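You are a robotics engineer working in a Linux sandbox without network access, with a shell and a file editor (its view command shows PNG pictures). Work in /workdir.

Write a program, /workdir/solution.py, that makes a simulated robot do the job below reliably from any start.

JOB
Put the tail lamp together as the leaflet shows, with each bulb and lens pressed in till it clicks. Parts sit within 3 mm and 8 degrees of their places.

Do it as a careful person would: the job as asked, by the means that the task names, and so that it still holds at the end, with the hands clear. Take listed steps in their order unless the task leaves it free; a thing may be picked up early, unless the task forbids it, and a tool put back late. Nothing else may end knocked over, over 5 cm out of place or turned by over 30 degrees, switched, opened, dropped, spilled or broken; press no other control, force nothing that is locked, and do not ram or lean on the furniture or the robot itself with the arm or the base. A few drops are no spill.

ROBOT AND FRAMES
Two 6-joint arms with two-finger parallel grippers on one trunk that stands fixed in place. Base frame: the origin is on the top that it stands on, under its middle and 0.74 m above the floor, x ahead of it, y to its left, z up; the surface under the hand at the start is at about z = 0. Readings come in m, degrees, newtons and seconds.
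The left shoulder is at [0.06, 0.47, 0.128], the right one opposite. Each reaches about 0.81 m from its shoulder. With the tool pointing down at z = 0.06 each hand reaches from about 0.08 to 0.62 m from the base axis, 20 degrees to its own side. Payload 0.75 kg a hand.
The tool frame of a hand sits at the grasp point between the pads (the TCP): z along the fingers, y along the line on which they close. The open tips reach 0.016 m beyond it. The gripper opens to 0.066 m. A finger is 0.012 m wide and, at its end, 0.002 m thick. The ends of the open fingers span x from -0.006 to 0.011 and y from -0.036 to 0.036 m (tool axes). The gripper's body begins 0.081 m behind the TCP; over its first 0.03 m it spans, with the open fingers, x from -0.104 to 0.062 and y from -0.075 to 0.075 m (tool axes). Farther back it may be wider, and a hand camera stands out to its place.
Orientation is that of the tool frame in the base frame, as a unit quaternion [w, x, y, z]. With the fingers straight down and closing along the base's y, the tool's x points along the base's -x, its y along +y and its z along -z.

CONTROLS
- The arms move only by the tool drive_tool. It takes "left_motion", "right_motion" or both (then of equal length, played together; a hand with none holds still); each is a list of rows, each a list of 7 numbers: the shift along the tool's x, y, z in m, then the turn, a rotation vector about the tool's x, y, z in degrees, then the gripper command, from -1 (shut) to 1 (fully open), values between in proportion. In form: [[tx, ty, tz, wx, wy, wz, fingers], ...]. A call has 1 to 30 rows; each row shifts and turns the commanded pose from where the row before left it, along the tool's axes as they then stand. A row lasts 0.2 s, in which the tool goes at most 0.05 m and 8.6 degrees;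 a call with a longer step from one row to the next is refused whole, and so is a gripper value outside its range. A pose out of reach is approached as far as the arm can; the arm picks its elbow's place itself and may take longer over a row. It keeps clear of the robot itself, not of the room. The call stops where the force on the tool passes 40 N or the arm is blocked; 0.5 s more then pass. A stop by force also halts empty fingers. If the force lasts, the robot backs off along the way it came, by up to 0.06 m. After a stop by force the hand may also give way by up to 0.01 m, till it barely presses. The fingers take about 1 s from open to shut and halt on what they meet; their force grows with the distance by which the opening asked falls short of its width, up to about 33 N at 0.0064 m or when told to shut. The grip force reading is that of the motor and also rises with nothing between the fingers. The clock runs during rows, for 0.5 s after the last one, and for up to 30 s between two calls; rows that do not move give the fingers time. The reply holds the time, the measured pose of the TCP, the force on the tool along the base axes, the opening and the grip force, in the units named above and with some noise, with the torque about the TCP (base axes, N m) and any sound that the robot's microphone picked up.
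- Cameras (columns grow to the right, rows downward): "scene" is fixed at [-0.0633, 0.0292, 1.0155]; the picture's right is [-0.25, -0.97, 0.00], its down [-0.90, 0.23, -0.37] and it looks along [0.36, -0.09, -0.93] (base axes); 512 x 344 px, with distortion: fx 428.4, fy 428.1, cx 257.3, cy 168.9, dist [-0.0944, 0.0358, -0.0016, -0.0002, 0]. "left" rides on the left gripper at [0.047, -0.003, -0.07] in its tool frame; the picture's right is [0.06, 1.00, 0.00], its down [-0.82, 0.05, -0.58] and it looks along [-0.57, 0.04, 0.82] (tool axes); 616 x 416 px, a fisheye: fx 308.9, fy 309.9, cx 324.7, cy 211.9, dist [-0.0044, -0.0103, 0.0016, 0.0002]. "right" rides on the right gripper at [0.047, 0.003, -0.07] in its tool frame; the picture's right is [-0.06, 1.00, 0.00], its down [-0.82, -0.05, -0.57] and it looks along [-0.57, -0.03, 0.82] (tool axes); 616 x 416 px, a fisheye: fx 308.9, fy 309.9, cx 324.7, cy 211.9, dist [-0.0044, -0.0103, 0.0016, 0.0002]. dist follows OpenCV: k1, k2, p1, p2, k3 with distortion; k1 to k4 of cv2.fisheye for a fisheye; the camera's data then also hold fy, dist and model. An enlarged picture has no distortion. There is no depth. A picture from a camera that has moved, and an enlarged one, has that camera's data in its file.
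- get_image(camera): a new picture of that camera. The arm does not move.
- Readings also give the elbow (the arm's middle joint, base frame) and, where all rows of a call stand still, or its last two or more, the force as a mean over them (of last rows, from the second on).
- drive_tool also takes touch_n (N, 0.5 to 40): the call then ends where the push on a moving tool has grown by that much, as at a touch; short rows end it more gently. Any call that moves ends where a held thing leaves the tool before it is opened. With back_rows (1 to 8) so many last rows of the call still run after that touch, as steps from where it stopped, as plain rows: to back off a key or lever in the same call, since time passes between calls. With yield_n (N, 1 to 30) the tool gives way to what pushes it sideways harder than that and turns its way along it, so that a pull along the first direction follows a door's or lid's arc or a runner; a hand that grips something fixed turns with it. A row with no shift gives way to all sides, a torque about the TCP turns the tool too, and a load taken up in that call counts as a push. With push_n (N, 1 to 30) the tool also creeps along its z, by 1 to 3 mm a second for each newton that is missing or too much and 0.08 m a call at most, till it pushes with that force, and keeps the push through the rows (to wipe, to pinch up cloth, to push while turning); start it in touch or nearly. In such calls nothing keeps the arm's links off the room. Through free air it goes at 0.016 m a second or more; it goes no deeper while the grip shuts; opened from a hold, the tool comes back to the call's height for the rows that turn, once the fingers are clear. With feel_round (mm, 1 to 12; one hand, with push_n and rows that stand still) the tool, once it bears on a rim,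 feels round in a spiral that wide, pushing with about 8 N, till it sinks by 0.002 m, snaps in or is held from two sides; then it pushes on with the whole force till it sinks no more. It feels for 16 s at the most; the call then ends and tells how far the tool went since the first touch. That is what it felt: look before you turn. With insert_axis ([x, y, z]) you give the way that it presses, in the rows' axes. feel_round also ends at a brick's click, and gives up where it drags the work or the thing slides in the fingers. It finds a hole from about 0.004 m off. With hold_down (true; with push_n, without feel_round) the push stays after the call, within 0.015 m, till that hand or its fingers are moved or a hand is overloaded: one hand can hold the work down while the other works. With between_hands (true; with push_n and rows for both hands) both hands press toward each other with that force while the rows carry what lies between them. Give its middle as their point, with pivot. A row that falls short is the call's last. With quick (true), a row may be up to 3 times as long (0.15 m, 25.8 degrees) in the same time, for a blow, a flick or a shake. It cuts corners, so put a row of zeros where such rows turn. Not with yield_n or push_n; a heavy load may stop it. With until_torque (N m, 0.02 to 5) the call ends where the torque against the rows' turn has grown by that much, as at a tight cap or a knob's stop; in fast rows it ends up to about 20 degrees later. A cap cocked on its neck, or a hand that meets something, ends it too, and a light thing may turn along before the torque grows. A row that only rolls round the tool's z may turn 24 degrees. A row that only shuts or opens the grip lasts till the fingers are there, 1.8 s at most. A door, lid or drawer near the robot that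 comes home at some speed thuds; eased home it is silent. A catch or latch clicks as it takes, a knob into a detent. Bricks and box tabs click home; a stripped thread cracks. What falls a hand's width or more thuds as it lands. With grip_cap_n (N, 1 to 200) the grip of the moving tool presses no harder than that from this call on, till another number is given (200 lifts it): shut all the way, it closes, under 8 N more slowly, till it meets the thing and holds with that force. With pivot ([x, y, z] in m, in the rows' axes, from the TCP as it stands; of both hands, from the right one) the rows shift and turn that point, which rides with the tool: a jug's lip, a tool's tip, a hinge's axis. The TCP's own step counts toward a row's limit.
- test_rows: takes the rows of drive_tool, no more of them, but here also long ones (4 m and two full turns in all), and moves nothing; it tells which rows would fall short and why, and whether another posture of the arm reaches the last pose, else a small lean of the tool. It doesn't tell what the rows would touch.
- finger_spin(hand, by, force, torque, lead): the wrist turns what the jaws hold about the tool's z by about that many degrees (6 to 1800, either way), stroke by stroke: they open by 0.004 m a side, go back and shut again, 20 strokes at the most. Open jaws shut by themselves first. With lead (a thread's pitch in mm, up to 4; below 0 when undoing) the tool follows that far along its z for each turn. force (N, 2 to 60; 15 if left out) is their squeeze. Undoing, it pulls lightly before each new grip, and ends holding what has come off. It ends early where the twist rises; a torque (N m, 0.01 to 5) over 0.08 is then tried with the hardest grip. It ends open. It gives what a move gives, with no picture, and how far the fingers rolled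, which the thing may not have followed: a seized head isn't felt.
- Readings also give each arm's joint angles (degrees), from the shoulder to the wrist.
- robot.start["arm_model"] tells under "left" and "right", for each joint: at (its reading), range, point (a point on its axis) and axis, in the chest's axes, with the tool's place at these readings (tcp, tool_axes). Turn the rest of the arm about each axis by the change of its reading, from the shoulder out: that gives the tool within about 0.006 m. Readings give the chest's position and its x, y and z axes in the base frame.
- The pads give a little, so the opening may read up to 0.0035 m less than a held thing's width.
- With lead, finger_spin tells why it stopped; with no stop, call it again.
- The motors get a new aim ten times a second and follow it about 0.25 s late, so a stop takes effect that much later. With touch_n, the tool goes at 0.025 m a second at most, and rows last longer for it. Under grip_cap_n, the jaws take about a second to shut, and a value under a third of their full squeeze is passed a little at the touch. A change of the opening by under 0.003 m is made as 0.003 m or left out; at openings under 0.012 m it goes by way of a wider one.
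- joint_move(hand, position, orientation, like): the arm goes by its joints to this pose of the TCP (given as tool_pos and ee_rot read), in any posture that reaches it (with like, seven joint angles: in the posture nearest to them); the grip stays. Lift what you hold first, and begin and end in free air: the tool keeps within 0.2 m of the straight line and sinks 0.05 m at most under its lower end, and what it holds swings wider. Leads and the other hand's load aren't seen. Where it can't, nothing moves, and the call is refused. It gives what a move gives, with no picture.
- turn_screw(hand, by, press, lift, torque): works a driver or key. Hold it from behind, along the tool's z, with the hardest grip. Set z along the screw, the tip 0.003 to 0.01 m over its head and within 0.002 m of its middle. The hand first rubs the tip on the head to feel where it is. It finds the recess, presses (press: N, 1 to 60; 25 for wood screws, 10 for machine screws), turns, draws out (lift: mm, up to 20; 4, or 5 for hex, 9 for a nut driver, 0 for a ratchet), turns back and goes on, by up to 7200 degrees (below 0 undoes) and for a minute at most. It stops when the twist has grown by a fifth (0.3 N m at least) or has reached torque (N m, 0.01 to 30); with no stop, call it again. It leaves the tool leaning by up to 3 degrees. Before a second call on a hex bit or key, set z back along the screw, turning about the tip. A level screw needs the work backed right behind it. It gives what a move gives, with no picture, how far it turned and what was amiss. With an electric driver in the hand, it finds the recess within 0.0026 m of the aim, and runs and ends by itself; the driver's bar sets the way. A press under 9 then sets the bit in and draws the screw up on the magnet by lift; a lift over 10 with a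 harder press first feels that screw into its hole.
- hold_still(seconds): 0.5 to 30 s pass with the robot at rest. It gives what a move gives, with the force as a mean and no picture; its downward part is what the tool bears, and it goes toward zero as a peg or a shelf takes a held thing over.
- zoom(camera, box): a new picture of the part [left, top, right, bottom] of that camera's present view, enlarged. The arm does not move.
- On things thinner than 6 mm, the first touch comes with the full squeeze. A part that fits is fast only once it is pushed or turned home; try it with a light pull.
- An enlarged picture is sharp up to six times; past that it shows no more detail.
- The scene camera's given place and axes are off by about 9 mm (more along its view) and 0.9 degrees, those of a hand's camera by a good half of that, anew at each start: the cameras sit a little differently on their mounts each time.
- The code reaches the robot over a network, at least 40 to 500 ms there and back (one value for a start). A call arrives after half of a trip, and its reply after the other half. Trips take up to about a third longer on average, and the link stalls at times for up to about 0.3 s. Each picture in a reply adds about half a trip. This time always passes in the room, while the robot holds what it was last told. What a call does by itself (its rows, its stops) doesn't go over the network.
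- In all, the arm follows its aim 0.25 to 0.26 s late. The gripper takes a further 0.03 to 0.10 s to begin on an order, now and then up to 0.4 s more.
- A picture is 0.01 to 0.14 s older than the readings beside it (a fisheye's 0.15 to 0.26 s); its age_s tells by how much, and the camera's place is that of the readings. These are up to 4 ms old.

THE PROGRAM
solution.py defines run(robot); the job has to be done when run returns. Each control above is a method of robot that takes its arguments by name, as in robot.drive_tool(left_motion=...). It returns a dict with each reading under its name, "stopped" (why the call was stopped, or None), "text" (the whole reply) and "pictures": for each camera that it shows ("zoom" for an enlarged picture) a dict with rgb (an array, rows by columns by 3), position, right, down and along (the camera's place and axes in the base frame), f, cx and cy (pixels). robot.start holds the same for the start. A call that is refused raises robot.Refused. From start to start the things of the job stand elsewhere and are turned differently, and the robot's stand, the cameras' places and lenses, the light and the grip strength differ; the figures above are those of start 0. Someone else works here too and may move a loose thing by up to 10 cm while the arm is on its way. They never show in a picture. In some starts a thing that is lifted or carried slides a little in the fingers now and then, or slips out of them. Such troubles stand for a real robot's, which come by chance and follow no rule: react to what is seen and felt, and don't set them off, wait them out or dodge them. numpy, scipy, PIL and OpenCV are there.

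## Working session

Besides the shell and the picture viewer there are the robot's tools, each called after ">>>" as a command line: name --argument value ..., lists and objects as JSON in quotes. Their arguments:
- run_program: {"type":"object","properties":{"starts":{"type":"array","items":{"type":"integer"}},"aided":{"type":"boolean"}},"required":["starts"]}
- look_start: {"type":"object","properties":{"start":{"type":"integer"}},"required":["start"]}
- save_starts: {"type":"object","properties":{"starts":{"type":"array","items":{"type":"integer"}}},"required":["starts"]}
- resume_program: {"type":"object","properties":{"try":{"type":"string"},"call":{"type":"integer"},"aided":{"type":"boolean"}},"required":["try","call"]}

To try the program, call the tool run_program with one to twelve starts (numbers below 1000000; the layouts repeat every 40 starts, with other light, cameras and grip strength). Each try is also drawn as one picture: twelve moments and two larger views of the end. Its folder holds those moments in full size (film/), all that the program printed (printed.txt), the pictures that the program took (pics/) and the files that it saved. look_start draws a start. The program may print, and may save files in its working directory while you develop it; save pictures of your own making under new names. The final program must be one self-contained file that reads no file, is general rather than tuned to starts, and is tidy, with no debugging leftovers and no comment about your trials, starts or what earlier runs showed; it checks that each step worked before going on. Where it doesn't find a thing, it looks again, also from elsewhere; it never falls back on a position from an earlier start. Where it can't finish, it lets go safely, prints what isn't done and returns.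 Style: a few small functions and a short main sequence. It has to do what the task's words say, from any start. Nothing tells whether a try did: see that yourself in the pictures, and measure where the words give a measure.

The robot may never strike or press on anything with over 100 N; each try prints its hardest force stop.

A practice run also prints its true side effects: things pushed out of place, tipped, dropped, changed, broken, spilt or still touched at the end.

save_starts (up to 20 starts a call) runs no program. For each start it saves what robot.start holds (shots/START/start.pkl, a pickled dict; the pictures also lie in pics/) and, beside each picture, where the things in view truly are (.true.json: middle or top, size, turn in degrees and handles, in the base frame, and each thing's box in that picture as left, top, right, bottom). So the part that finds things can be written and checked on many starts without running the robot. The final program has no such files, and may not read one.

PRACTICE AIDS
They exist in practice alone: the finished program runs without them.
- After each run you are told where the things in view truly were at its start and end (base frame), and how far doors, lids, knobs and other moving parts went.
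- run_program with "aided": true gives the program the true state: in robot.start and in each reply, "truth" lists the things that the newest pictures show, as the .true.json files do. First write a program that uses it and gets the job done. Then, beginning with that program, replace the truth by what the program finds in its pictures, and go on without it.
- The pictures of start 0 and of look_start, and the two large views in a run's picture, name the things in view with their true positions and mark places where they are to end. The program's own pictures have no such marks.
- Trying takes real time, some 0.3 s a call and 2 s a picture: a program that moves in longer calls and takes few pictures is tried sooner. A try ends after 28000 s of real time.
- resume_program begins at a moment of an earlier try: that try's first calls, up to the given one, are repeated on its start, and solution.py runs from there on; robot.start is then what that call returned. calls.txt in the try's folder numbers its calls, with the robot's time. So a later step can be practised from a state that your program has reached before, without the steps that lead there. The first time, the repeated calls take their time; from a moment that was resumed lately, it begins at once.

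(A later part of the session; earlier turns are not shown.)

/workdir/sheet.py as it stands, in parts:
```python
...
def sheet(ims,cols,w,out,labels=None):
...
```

>>> run_program --starts '[5022,5023,5024,5025,5032,5033,5037,5038,5039,5010,5014,5016]'

```text
start 5022: the program ran to its end; ended at 1287 s after 527 calls; force stops 0; side effects: none; picture: runs/048_start5022/film.png
truly, at the start (base frame, m): lamp reflector middle [0.297, 0.212, 0.013], turned -66.0 degrees; stop bulb middle [0.291, 0.108, 0.013], turned -136.0 degrees; amber bulb middle [0.204, 0.336, 0.008], turned -155.0 degrees; amber bulb middle [0.308, -0.019, 0.008], turned -148.0 degrees; stop lens middle [0.012, -0.199, 0.023], turned 26.0 degrees; indicator lens middle [0.294, -0.466, 0.02], turned -57.0 degrees; indicator lens middle [0.169, -0.294, 0.02], turned -85.0 degrees; leaflet middle [0.467, -0.086, 0.133], turned -94.0 degrees
truly, at the end (base frame, m): lamp reflector middle [0.215, -0.069, 0.033], turned -90.0 degrees; stop bulb middle [0.215, -0.07, 0.043], turned 91.0 degrees; amber bulb middle [0.215, 0.018, 0.039], turned 90.0 degrees; amber bulb middle [0.215, -0.158, 0.039], turned -89.0 degrees; stop lens middle [0.215, -0.07, 0.049], turned -90.0 degrees; indicator lens middle [0.215, -0.158, 0.046], turned 90.0 degrees; indicator lens middle [0.215, 0.018, 0.046], turned 90.0 degrees; leaflet middle [0.467, -0.086, 0.133], turned -94.0 degrees

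start 5023: the program ran to its end; ended at 1351 s after 534 calls; force stops 0; side effects: none; picture: runs/048_start5023/film.png
truly, at the start (base frame, m): lamp reflector middle [0.044, 0.124, 0.013], turned 160.0 degrees; stop bulb middle [0.245, 0.135, 0.013], turned 107.0 degrees; amber bulb middle [0.182, 0.004, 0.007], turned 79.0 degrees; stop lens middle [0.379, -0.327, 0.023], turned 37.0 degrees; indicator lens middle [0.144, -0.111, 0.02], turned 106.0 degrees; indicator lens middle [0.207, -0.284, 0.02], turned 78.0 degrees; leaflet middle [0.495, 0.027, 0.133], turned -91.0 degrees
truly, at the end (base frame, m): stop bulb middle [0.265, -0.02, 0.043], turned -90.0 degrees; amber bulb middle [0.265, -0.108, 0.039], turned -91.0 degrees; stop lens middle [0.265, -0.02, 0.049], turned 90.0 degrees; indicator lens middle [0.265, 0.068, 0.046], turned 90.0 degrees; indicator lens middle [0.265, -0.108, 0.046], turned 90.0 degrees

start 5024: the program ran to its end; ended at 1232 s after 478 calls; force stops 0; side effects: none; picture: runs/048_start5024/film.png
truly, at the start (base frame, m): lamp reflector middle [0.42, 0.354, 0.013], turned 70.0 degrees; stop bulb middle [0.326, 0.234, 0.013], turned -16.0 degrees; amber bulb middle [0.432, 0.079, 0.008], turned 11.0 degrees; amber bulb middle [0.406, 0.133, 0.008], turned -96.0 degrees; stop lens middle [0.368, -0.289, 0.023], turned -143.0 degrees; indicator lens middle [0.421, -0.045, 0.02], turned 99.0 degrees; indicator lens middle [0.054, -0.228, 0.02], turned 130.0 degrees; leaflet middle [0.58, 0.03, 0.133], turned -90.0 degrees
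truly, at the end (base frame, m): lamp reflector middle [0.315, 0.03, 0.033], turned -90.0 degrees; stop bulb middle [0.315, 0.03, 0.043], turned 91.0 degrees; amber bulb middle [0.315, -0.058, 0.039], turned 90.0 degrees; amber bulb middle [0.315, 0.118, 0.039], turned 90.0 degrees; stop lens middle [0.315, 0.03, 0.049], turned -90.0 degrees; indicator lens middle [0.315, 0.118, 0.046], turned 90.0 degrees; indicator lens middle [0.315, -0.058, 0.046], turned 90.0 degrees

start 5025: the program ran to its end; ended at 1366 s after 507 calls; force stops 0; side effects: none; picture: runs/048_start5025/film.png
truly, at the start (base frame, m): lamp reflector middle [0.404, 0.254, 0.013], turned 43.0 degrees; stop bulb middle [0.389, 0.154, 0.013], turned -172.0 degrees; amber bulb middle [0.307, 0.346, 0.008], turned -136.0 degrees; amber bulb middle [0.361, 0.393, 0.008], turned 148.0 degrees; stop lens middle [0.064, -0.239, 0.023], turned -90.0 degrees; indicator lens middle [0.15, -0.103, 0.02], turned -6.0 degrees; indicator lens middle [0.303, -0.21, 0.02], turned -127.0 degrees; leaflet middle [0.55, -0.071, 0.133], turned -90.0 degrees
truly, at the end (base frame, m): lamp reflector middle [0.314, 0.03, 0.033], turned -90.0 degrees; stop bulb middle [0.315, 0.03, 0.043], turned 90.0 degrees; amber bulb middle [0.315, -0.058, 0.039], turned 90.0 degrees; amber bulb middle [0.315, 0.118, 0.039], turned 88.0 degrees; stop lens middle [0.315, 0.03, 0.049], turned -90.0 degrees; indicator lens middle [0.315, 0.118, 0.046], turned -90.0 degrees; indicator lens middle [0.315, -0.058, 0.046], turned -90.0 degrees

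start 5032: the program ran to its end; ended at 1131 s after 469 calls; force stops 0; side effects: none; picture: runs/048_start5032/film.png
truly, at the start (base frame, m): lamp reflector middle [0.273, 0.212, 0.013], turned -71.0 degrees; stop bulb middle [0.071, 0.185, 0.013], turned -45.0 degrees; amber bulb middle [0.074, 0.246, 0.008], turned 134.0 degrees; amber bulb middle [0.365, 0.26, 0.008], turned -154.0 degrees; stop lens middle [0.458, -0.352, 0.023], turned 19.0 degrees; indicator lens middle [0.243, -0.217, 0.02], turned 48.0 degrees; indicator lens middle [0.372, -0.155, 0.02], turned 77.0 degrees; leaflet middle [0.524, -0.041, 0.133], turned -91.0 degrees
truly, at the end (base frame, m): lamp reflector middle [0.264, -0.02, 0.033], turned -90.0 degrees; amber bulb middle [0.265, 0.068, 0.039], turned 90.0 degrees; stop lens middle [0.265, -0.02, 0.049], turned 90.0 degrees; indicator lens middle [0.265, -0.108, 0.046], turned 90.0 degrees; indicator lens middle [0.265, 0.068, 0.046], turned 90.0 degrees

start 5033: the program ran to its end; ended at 1322 s after 513 calls; force stops 0; side effects: none; picture: runs/048_start5033/film.png
truly, at the start (base frame, m): lamp reflector middle [0.364, 0.36, 0.013], turned 176.0 degrees; stop bulb middle [0.201, 0.043, 0.013], turned 60.0 degrees; amber bulb middle [0.381, 0.045, 0.007], turned 8.0 degrees; amber bulb middle [0.335, 0.284, 0.008], turned -53.0 degrees; stop lens middle [0.429, -0.3, 0.023], turned 131.0 degrees; indicator lens middle [0.174, -0.065, 0.02], turned -169.0 degrees; indicator lens middle [0.105, -0.198, 0.02], turned -114.0 degrees; leaflet middle [0.58, 0.143, 0.133], turned -90.0 degrees
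truly, at the end (base frame, m): lamp reflector middle [0.315, 0.03, 0.033], turned 90.0 degrees; stop bulb middle [0.315, 0.03, 0.043], turned 90.0 degrees; amber bulb middle [0.315, -0.058, 0.039], turned -90.0 degrees; amber bulb middle [0.315, 0.118, 0.039], turned 91.0 degrees; stop lens middle [0.315, 0.03, 0.049], turned -90.0 degrees; indicator lens middle [0.315, 0.118, 0.046], turned 90.0 degrees; indicator lens middle [0.315, -0.058, 0.046], turned -90.0 degrees; leaflet middle [0.58, 0.143, 0.133], turned -90.0 degrees

start 5037: the program ran to its end; ended at 1560 s after 626 calls; force stops 0; side effects: none; picture: runs/048_start5037/film.png
truly, at the start (base frame, m): lamp reflector middle [0.336, 0.35, 0.013], turned 93.0 degrees; stop bulb middle [0.377, 0.252, 0.013], turned -68.0 degrees; amber bulb middle [0.415, 0.031, 0.007], turned -56.0 degrees; amber bulb middle [0.157, 0.322, 0.008], turned -21.0 degrees; stop lens middle [0.323, -0.307, 0.023], turned -134.0 degrees; indicator lens middle [0.405, -0.143, 0.02], turned 121.0 degrees; indicator lens middle [0.148, -0.139, 0.02], turned 144.0 degrees; leaflet middle [0.573, 0.08, 0.133], turned -92.0 degrees
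truly, at the end (base frame, m): lamp reflector middle [0.315, 0.03, 0.033], turned 90.0 degrees; stop bulb middle [0.315, 0.03, 0.043], turned 90.0 degrees; amber bulb middle [0.315, -0.058, 0.039], turned -90.0 degrees; amber bulb middle [0.315, 0.118, 0.039], turned 91.0 degrees; stop lens middle [0.315, 0.03, 0.049], turned -90.0 degrees; indicator lens middle [0.315, -0.058, 0.046], turned 90.0 degrees; indicator lens middle [0.315, 0.118, 0.046], turned 90.0 degrees

start 5038: the program ran to its end; ended at 1321 s after 491 calls; force stops 0; side effects: none; picture: runs/048_start5038/film.png
truly, at the start (base frame, m): lamp reflector middle [0.348, 0.333, 0.013], turned 176.0 degrees; stop bulb middle [0.329, 0.196, 0.013], turned -58.0 degrees; amber bulb middle [0.266, 0.263, 0.008], turned -123.0 degrees; amber bulb middle [0.022, 0.272, 0.008], turned -80.0 degrees; stop lens middle [0.341, -0.298, 0.023], turned 74.0 degrees; indicator lens middle [0.308, -0.158, 0.02], turned 90.0 degrees; indicator lens middle [0.164, -0.21, 0.02], turned -55.0 degrees; leaflet middle [0.483, 0.068, 0.133], turned -93.0 degrees
truly, at the end (base frame, m): lamp reflector middle [0.265, 0.03, 0.033], turned 90.0 degrees; stop bulb middle [0.265, 0.03, 0.043], turned 91.0 degrees; amber bulb middle [0.265, -0.058, 0.039], turned 89.0 degrees; stop lens middle [0.265, 0.03, 0.049], turned -90.0 degrees; indicator lens middle [0.265, 0.118, 0.046], turned -90.0 degrees; indicator lens middle [0.265, -0.058, 0.046], turned -90.0 degrees

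start 5039: the program ran to its end; ended at 1246 s after 502 calls; force stops 0; side effects: none; picture: runs/048_start5039/film.png
truly, at the start (base frame, m): lamp reflector middle [0.349, 0.221, 0.013], turned -31.0 degrees; stop bulb middle [0.372, 0.098, 0.013], turned -138.0 degrees; amber bulb middle [0.189, 0.149, 0.015], turned 47.0 degrees; amber bulb middle [0.081, 0.311, 0.008], turned 51.0 degrees; stop lens middle [0.34, -0.339, 0.023], turned 21.0 degrees; indicator lens middle [0.054, -0.116, 0.02], turned 89.0 degrees; indicator lens middle [0.222, -0.271, 0.02], turned 124.0 degrees; leaflet middle [0.518, -0.061, 0.133], turned -92.0 degrees
truly, at the end (base frame, m): lamp reflector middle [0.265, -0.02, 0.033], turned -90.0 degrees; stop bulb middle [0.265, -0.02, 0.043], turned 90.0 degrees; amber bulb middle [0.265, -0.108, 0.039], turned -90.0 degrees; stop lens middle [0.265, -0.02, 0.049], turned 90.0 degrees; indicator lens middle [0.265, 0.068, 0.046], turned 90.0 degrees; indicator lens middle [0.265, -0.108, 0.046], turned 90.0 degrees

start 5010: the program ran to its end; ended at 1368 s after 575 calls; force stops 0; side effects: none; picture: runs/048_start5010/film.png
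truly, at the start (base frame, m): lamp reflector middle [0.37, 0.295, 0.013], turned -40.0 degrees; stop bulb middle [0.072, 0.106, 0.013], turned 152.0 degrees; amber bulb middle [0.193, 0.06, 0.008], turned 114.0 degrees; amber bulb middle [0.265, 0.356, 0.008], turned 80.0 degrees; stop lens middle [0.337, -0.192, 0.023], turned 29.0 degrees; indicator lens middle [0.128, -0.025, 0.02], turned -85.0 degrees; indicator lens middle [0.056, -0.264, 0.02], turned -178.0 degrees; leaflet middle [0.576, 0.111, 0.133], turned -92.0 degrees
truly, at the end (base frame, m): lamp reflector middle [0.315, 0.03, 0.033], turned -91.0 degrees; stop bulb middle [0.315, 0.03, 0.043], turned 90.0 degrees; amber bulb middle [0.315, -0.058, 0.039], turned -89.0 degrees; amber bulb middle [0.315, 0.118, 0.039], turned 90.0 degrees; stop lens middle [0.315, 0.03, 0.049], turned 90.0 degrees; indicator lens middle [0.315, 0.118, 0.046], turned -90.0 degrees; indicator lens middle [0.315, -0.058, 0.046], turned 90.0 degrees; leaflet middle [0.576, 0.111, 0.133], turned -92.0 degrees

start 5014: the program ran to its end; ended at 1321 s after 474 calls; force stops 0; side effects: none; picture: runs/048_start5014/film.png
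truly, at the start (base frame, m): lamp reflector middle [0.136, 0.246, 0.013], turned -64.0 degrees; stop bulb middle [0.169, 0.085, 0.013], turned -59.0 degrees; amber bulb middle [0.409, 0.057, 0.008], turned 3.0 degrees; amber bulb middle [0.307, 0.218, 0.008], turned -74.0 degrees; stop lens middle [0.298, -0.222, 0.023], turned 143.0 degrees; indicator lens middle [0.433, -0.318, 0.02], turned -78.0 degrees; indicator lens middle [0.166, -0.335, 0.02], turned -154.0 degrees; leaflet middle [0.562, 0.103, 0.133], turned -95.0 degrees
truly, at the end (base frame, m): lamp reflector middle [0.315, 0.03, 0.033], turned -90.0 degrees; stop bulb middle [0.315, 0.03, 0.043], turned 91.0 degrees; amber bulb middle [0.315, -0.058, 0.039], turned -88.0 degrees; amber bulb middle [0.315, 0.118, 0.039], turned 90.0 degrees; stop lens middle [0.315, 0.03, 0.049], turned 90.0 degrees; indicator lens middle [0.315, 0.118, 0.046], turned 90.0 degrees; indicator lens middle [0.315, -0.058, 0.046], turned 90.0 degrees; leaflet middle [0.562, 0.103, 0.133], turned -95.0 degrees

start 5016: the program ran to its end; ended at 1207 s after 456 calls; force stops 0; side effects: none; picture: runs/048_start5016/film.png
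truly, at the start (base frame, m): lamp reflector middle [0.374, 0.242, 0.013], turned 17.0 degrees; stop bulb middle [0.413, -0.01, 0.013], turned 82.0 degrees; amber bulb middle [0.328, 0.33, 0.008], turned -13.0 degrees; amber bulb middle [0.125, 0.279, 0.008], turned -86.0 degrees; stop lens middle [0.411, -0.295, 0.023], turned 93.0 degrees; indicator lens middle [0.263, -0.22, 0.02], turned 83.0 degrees; indicator lens middle [0.17, -0.313, 0.02], turned -108.0 degrees; leaflet middle [0.564, 0.014, 0.133], turned -92.0 degrees
truly, at the end (base frame, m): lamp reflector middle [0.315, 0.029, 0.033], turned -89.0 degrees; stop bulb middle [0.315, 0.03, 0.043], turned -90.0 degrees; amber bulb middle [0.315, 0.118, 0.039], turned 90.0 degrees; amber bulb middle [0.315, -0.058, 0.039], turned -90.0 degrees; stop lens middle [0.315, 0.03, 0.049], turned -90.0 degrees; indicator lens middle [0.315, 0.118, 0.046], turned -90.0 degrees; indicator lens middle [0.315, -0.058, 0.046], turned 90.0 degrees
```

```bash
cd /workdir; cmp solution.py old/solution_final_048.py && echo same; for d in runs/048_*; do echo "$d: printed=[$(cat $d/printed.txt)] $(ls $d | tr '\n' ' ')"; done; head -5 runs/048_start5023/calls.txt; ls runs/048_start5023/film; ls runs/048_start5023/pics | tail -5
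```

```text
same
runs/048_start5010: printed=[] calls.txt film film.png pics printed.txt solution.py 
runs/048_start5014: printed=[] calls.txt film film.png pics printed.txt solution.py 
runs/048_start5016: printed=[] calls.txt film film.png pics printed.txt solution.py 
runs/048_start5022: printed=[] calls.txt film film.png pics printed.txt solution.py 
runs/048_start5023: printed=[] calls.txt film film.png pics printed.txt solution.py 
runs/048_start5024: printed=[] calls.txt film film.png pics printed.txt solution.py 
runs/048_start5025: printed=[] calls.txt film film.png pics printed.txt solution.py 
runs/048_start5032: printed=[] calls.txt film film.png pics printed.txt solution.py 
runs/048_start5033: printed=[] calls.txt film film.png pics printed.txt solution.py 
runs/048_start5037: printed=[] calls.txt film film.png pics printed.txt solution.py 
runs/048_start5038: printed=[] calls.txt film film.png pics printed.txt solution.py 
runs/048_start5039: printed=[] calls.txt film film.png pics printed.txt solution.py 
1 0.8 s joint_move
2 4.6 s drive_tool
3 4.8 s zoom
4 9.4 s joint_move
5 12.3 s drive_tool
00_0s.png
01_55s.png
02_89s.png
03_151s.png
04_225s.png
05_319s.png
06_403s.png
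07_570s.png
08_720s.png
09_988s.png
10_1158s.png
11_1351s.png
567_zoom.png
568_zoom.json
568_zoom.png
574_zoom.json
574_zoom.png
```

View /workdir/runs/048_start5023/film.png

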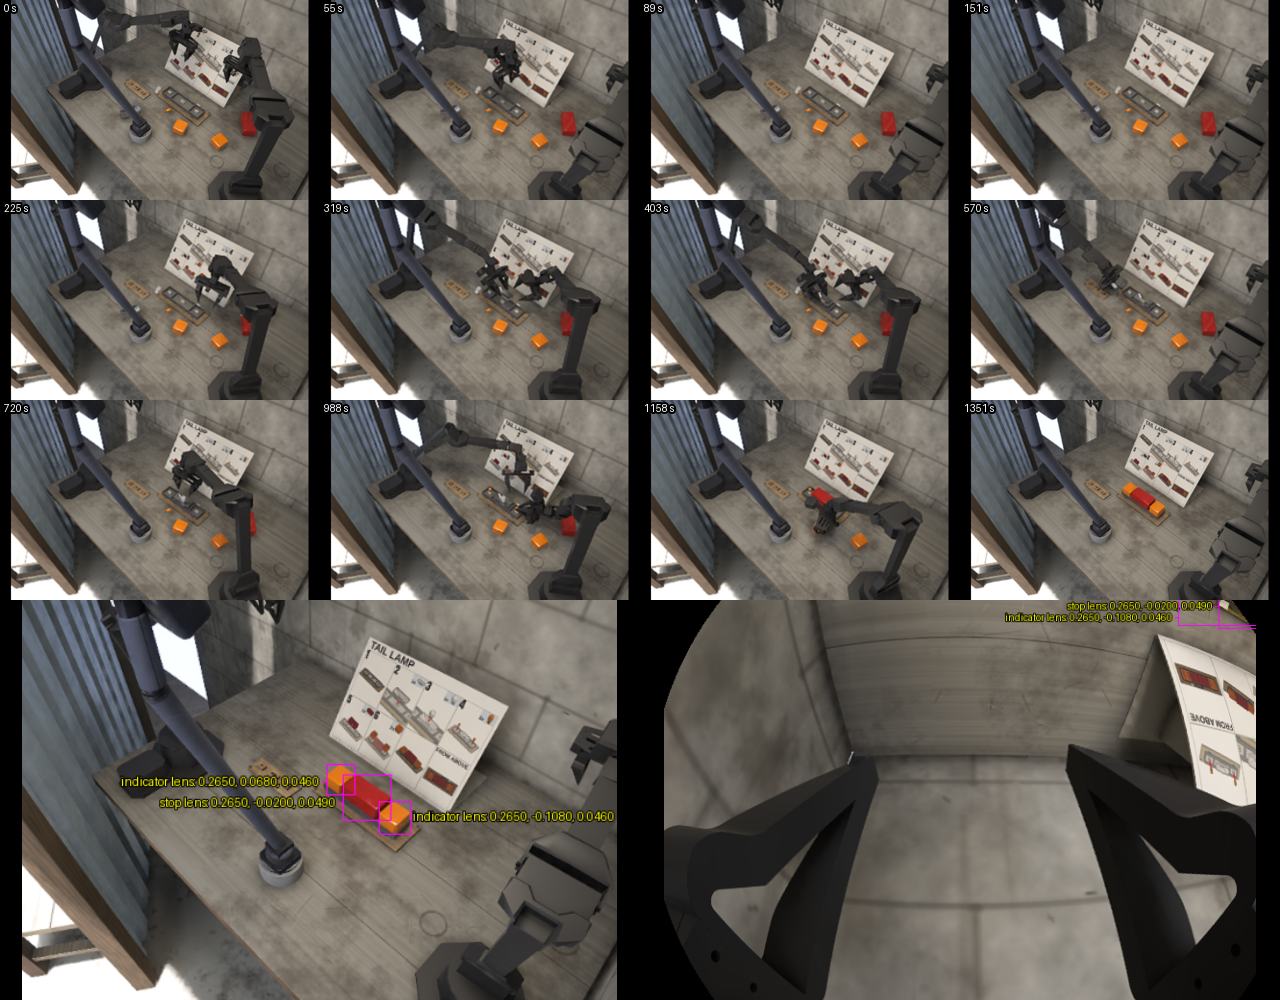

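```bash
cd /workdir && cut -d' ' -f4- runs/048_*/calls.txt | sort | uniq -c | sort -rn | head; ls runs/048_start5023/pics | wc -l; cat runs/048_start5023/pics/574_zoom.json | head -30
cat > t113.py <<'E'
import glob,sys,os
from PIL import Image, ImageDraw
for s in sys.argv[1:]:
    fs=sorted(glob.glob(f'runs/048_start{s}/pics/*zoom.png'),key=lambda f:int(os.path.basename(f).split('_')[0]))
    fs=fs[-72:]
    W=160; sheet=Image.new('RGB',(W*9,W*8))
    for i,f in enumerate(fs):
        im=Image.open(f).convert('RGB').resize((W,W)); ImageDraw.Draw(im).text((2,2),os.path.basename(f)[:3],fill='yellow')
        sheet.paste(im,(i%9*W,i//9*W))
    sheet.save(f'v/chk_{s}.png'); print(s,len(fs))
E
python3 t113.py 5023 5032 5038 5039
```

```text
   4027 drive_tool
   1815 zoom
    310 joint_move
322
{"position": [0.2175, -0.1054, 0.1751], "right": [0.007, 0.9999, -0.0086], "down": [0.7941, -0.0003, 0.6077], "along": [0.6076, -0.0111, -0.7941], "f": 322.5, "cx": 310.6, "cy": 337.7, "age_s": 0.224}5023 72
5032 72
5038 72
5039 72
```

View /workdir/v/chk_5023.png

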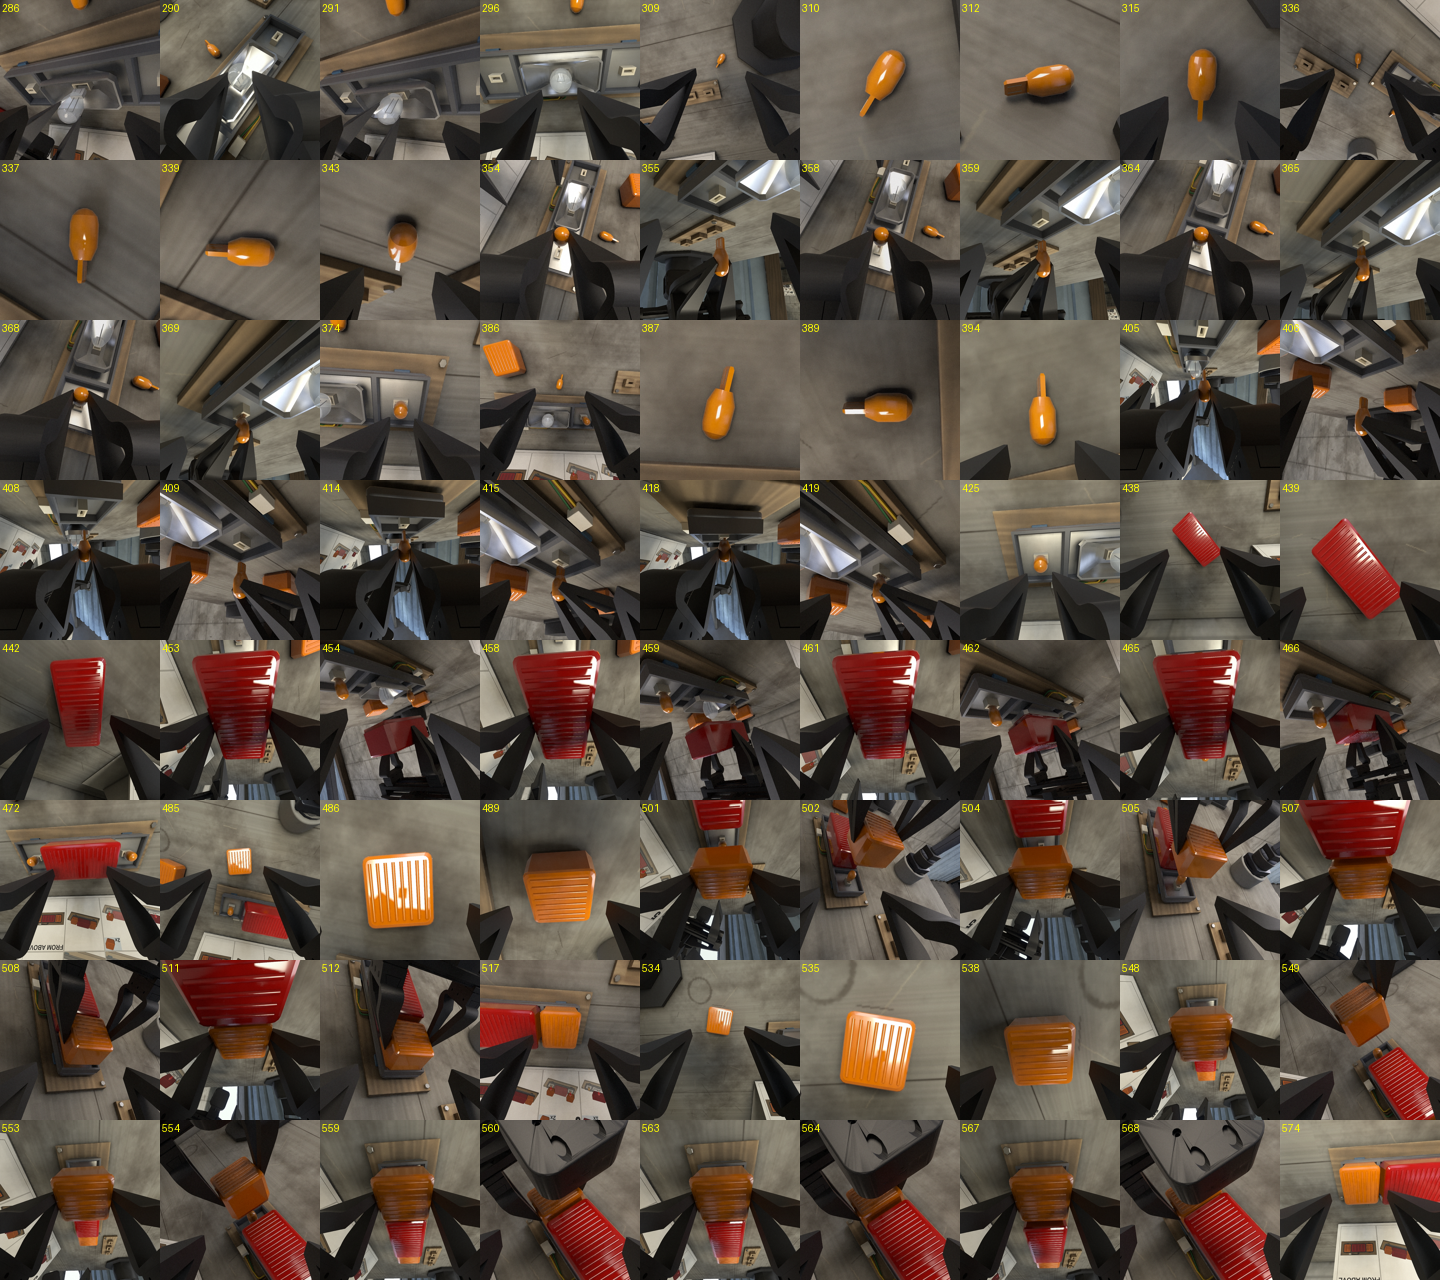

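View /workdir/v/chk_5032.png

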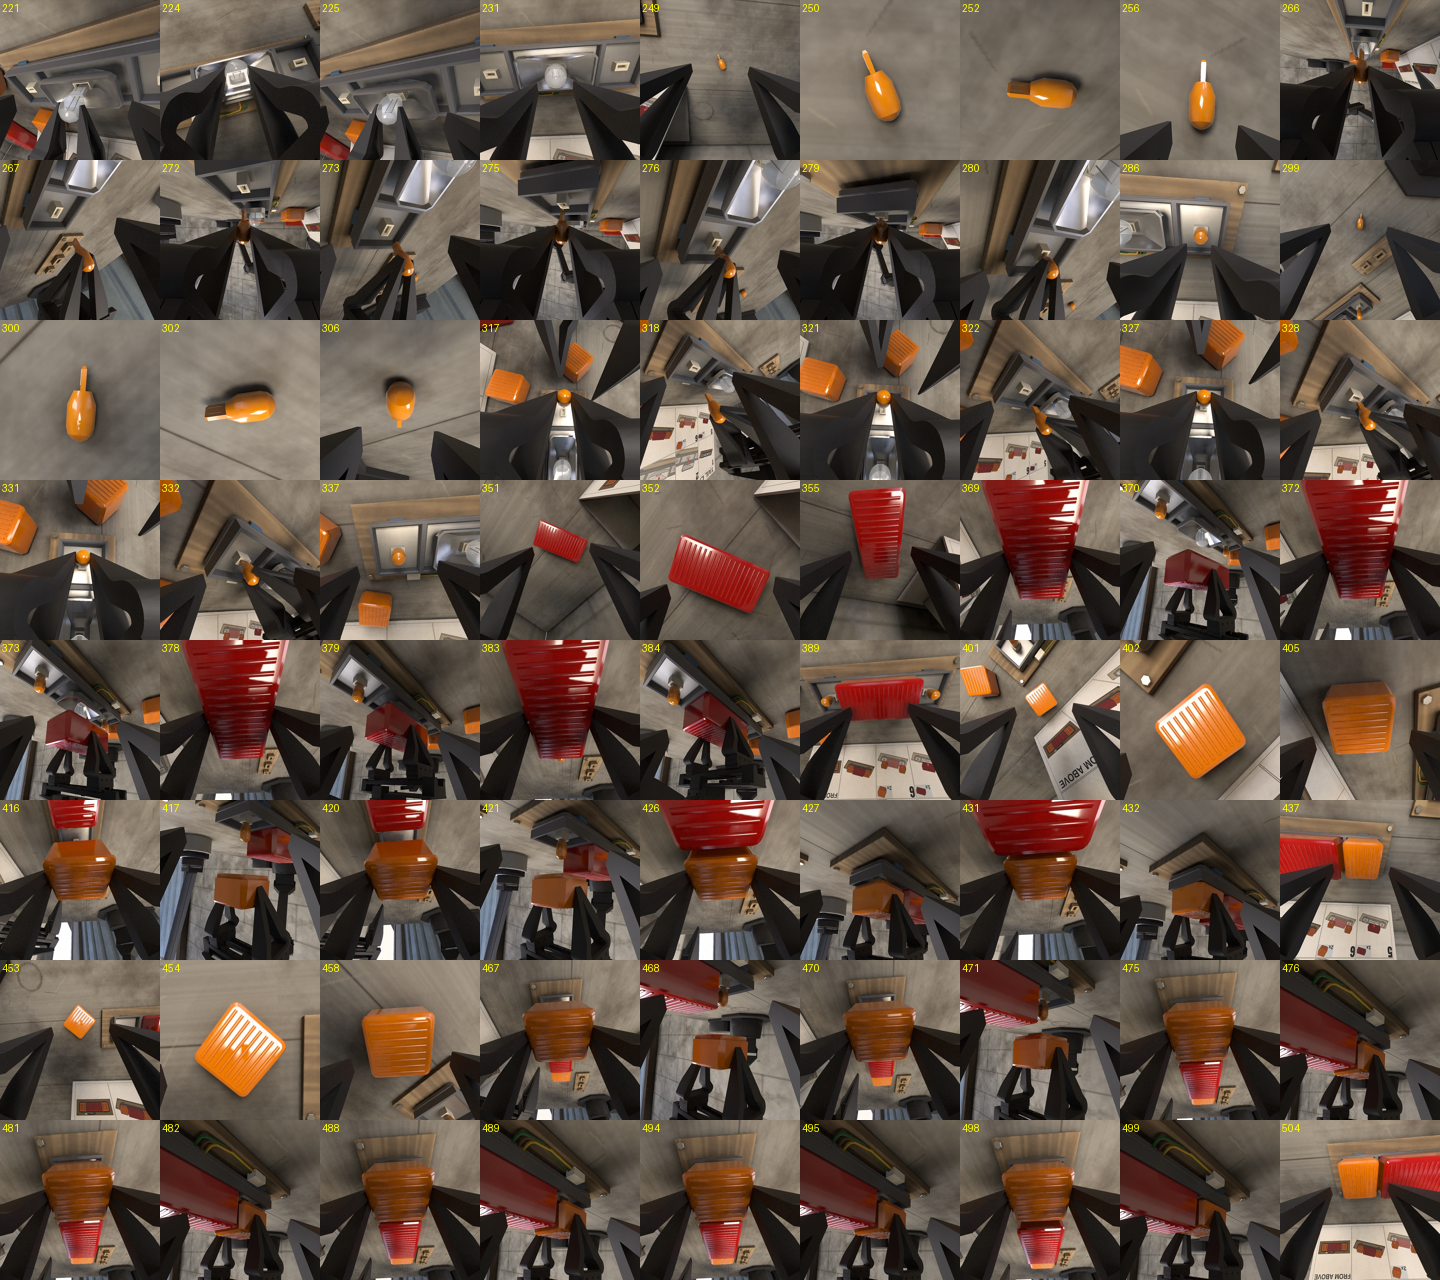

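View /workdir/v/chk_5038.png

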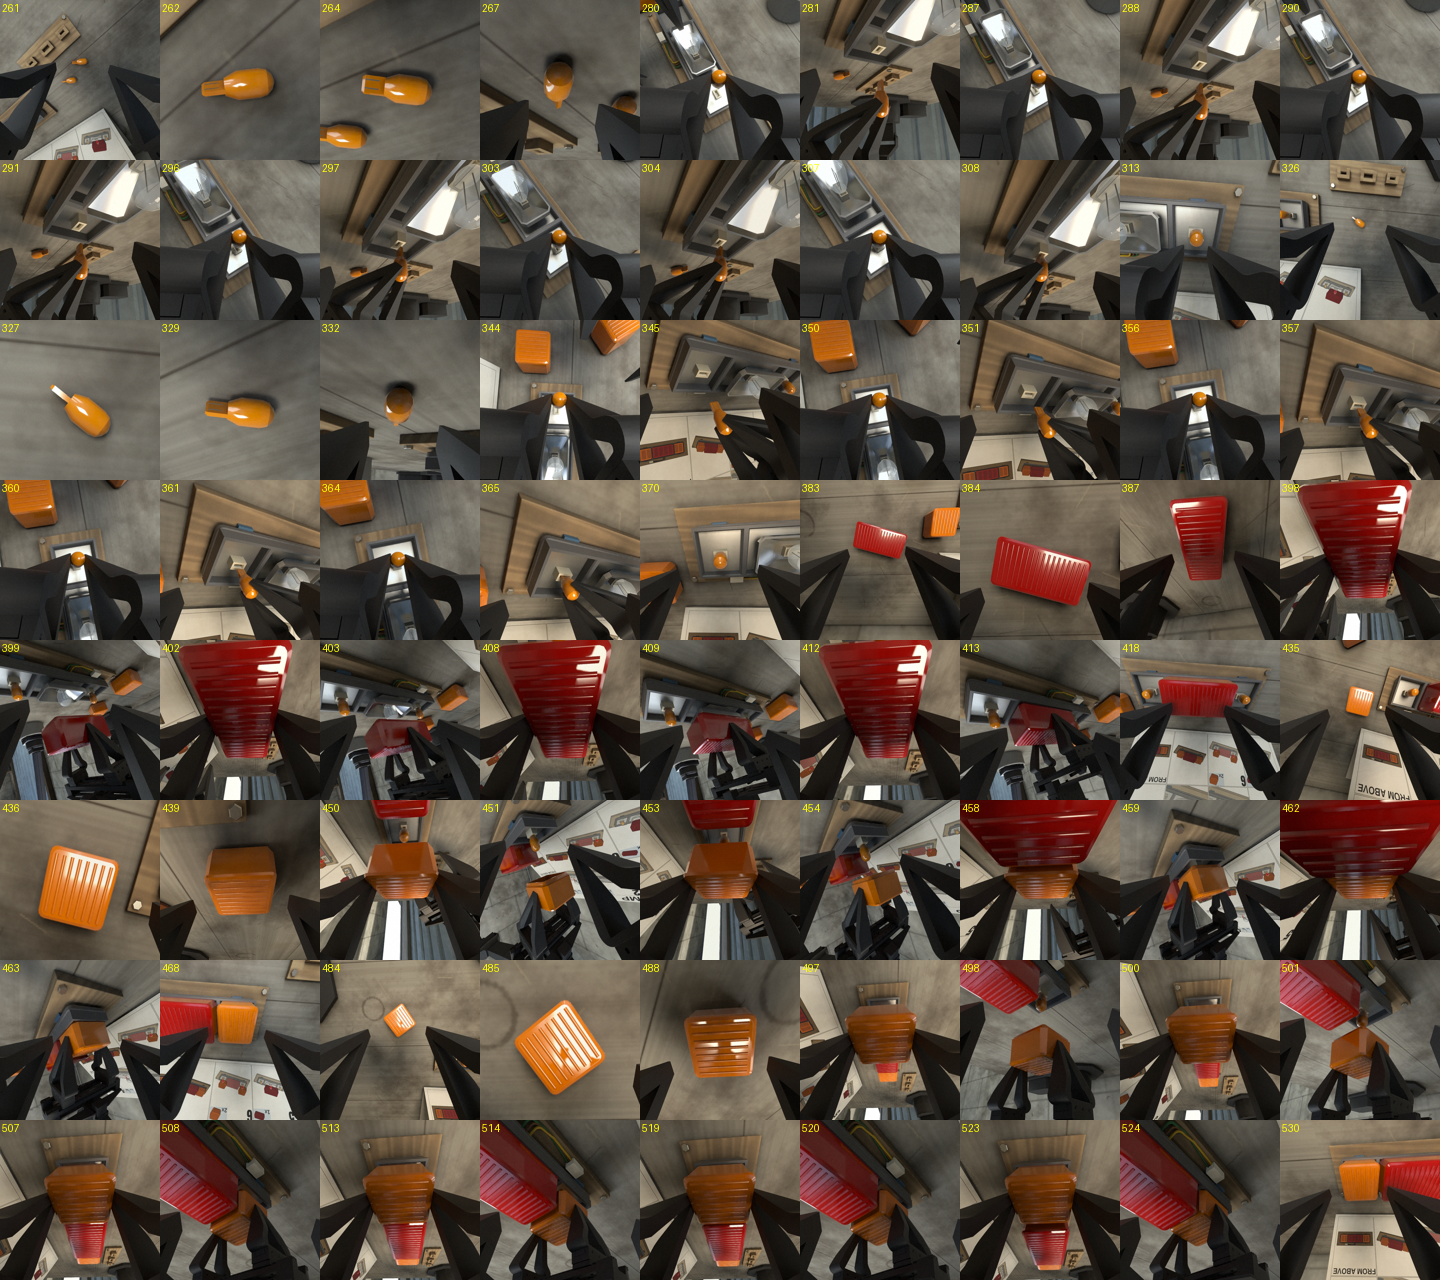

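View /workdir/v/chk_5039.png

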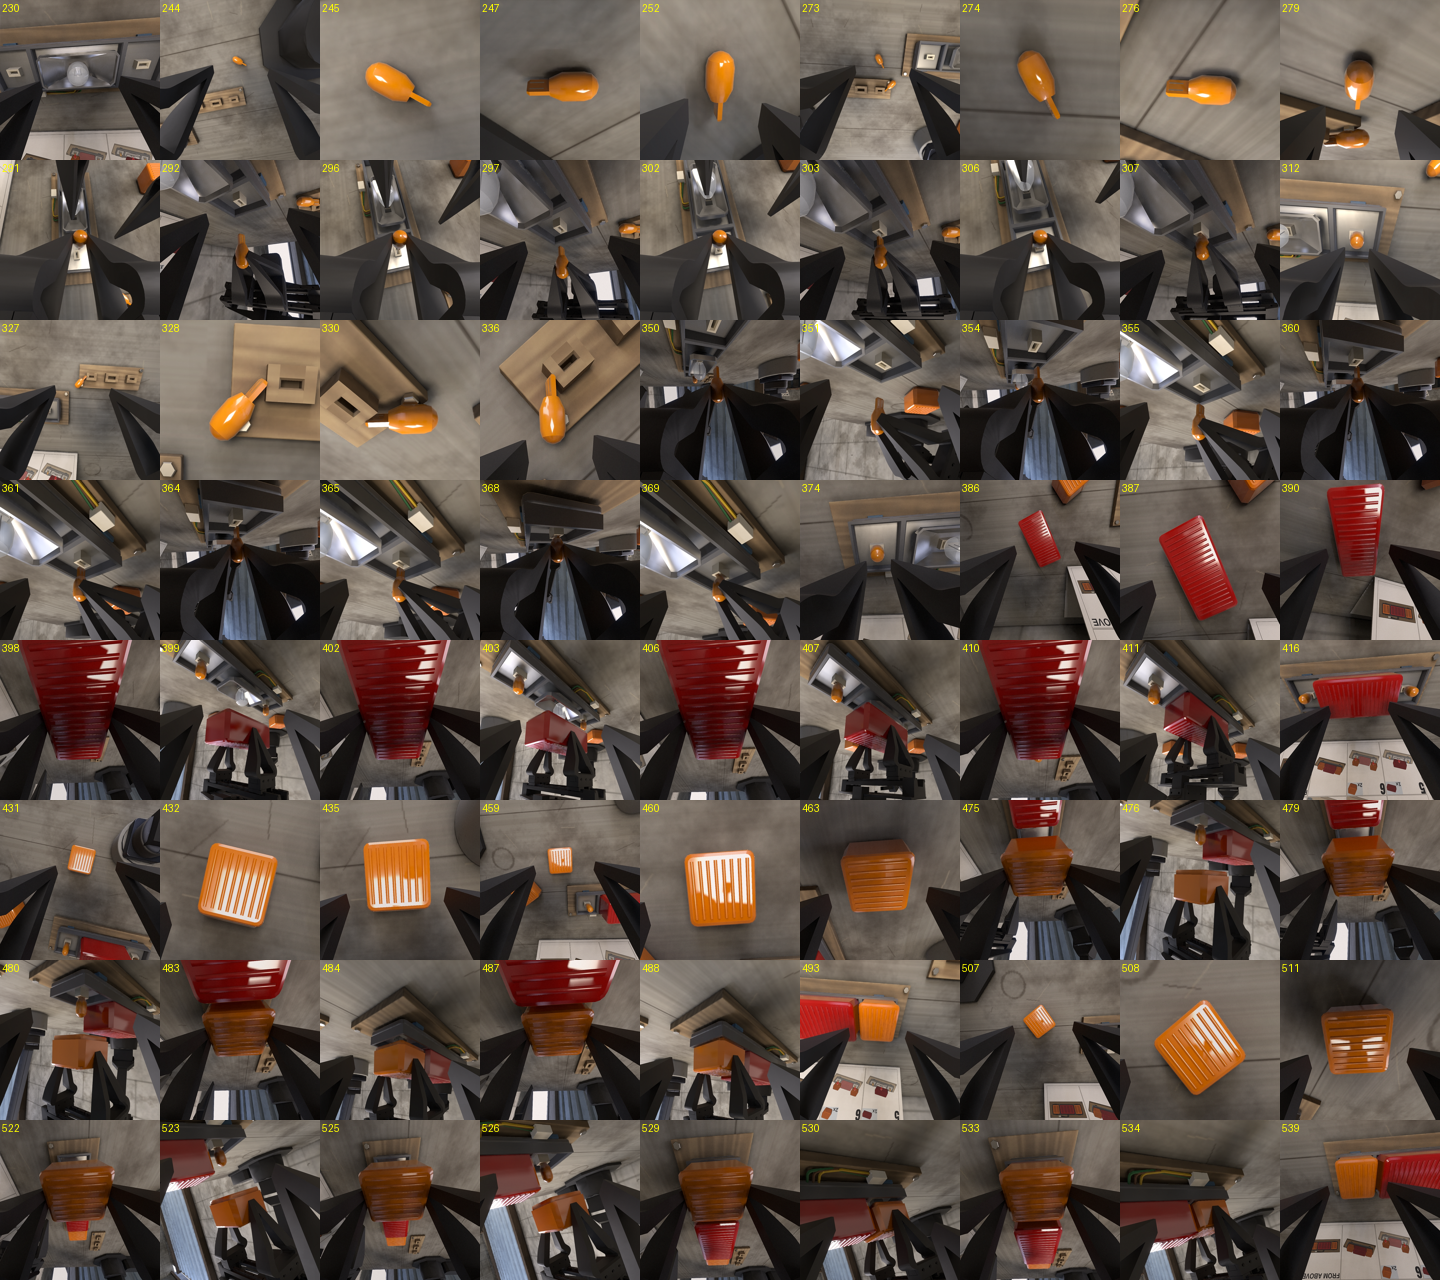

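```bash
cd /workdir && cat > t114.py <<'E'
import glob,os
from PIL import Image, ImageDraw
ds=sorted(glob.glob('runs/048_start*'))
sheet=Image.new('RGB',(480*3,300*4))
for i,d in enumerate(ds):
    im=Image.open(d+'/film.png').convert('RGB').crop((20,600,620,1000)).resize((480,300)); ImageDraw.Draw(im).text((2,2),d[-4:],fill='cyan')
    sheet.paste(im,(i%3*480,i//3*300))
sheet.save('v/chk_end.png')
fs=sorted(glob.glob('runs/048_start5037/pics/*zoom.png'),key=lambda f:int(os.path.basename(f).split('_')[0]))[-140:]
W=112; sheet=Image.new('RGB',(W*14,W*10))
for i,f in enumerate(fs):
    im=Image.open(f).convert('RGB').resize((W,W)); ImageDraw.Draw(im).text((2,2),os.path.basename(f)[:3],fill='yellow')
    sheet.paste(im,(i%14*W,i//14*W))
sheet.save('v/chk_5037.png')
E
python3 t114.py
```

```text
(no output)
```

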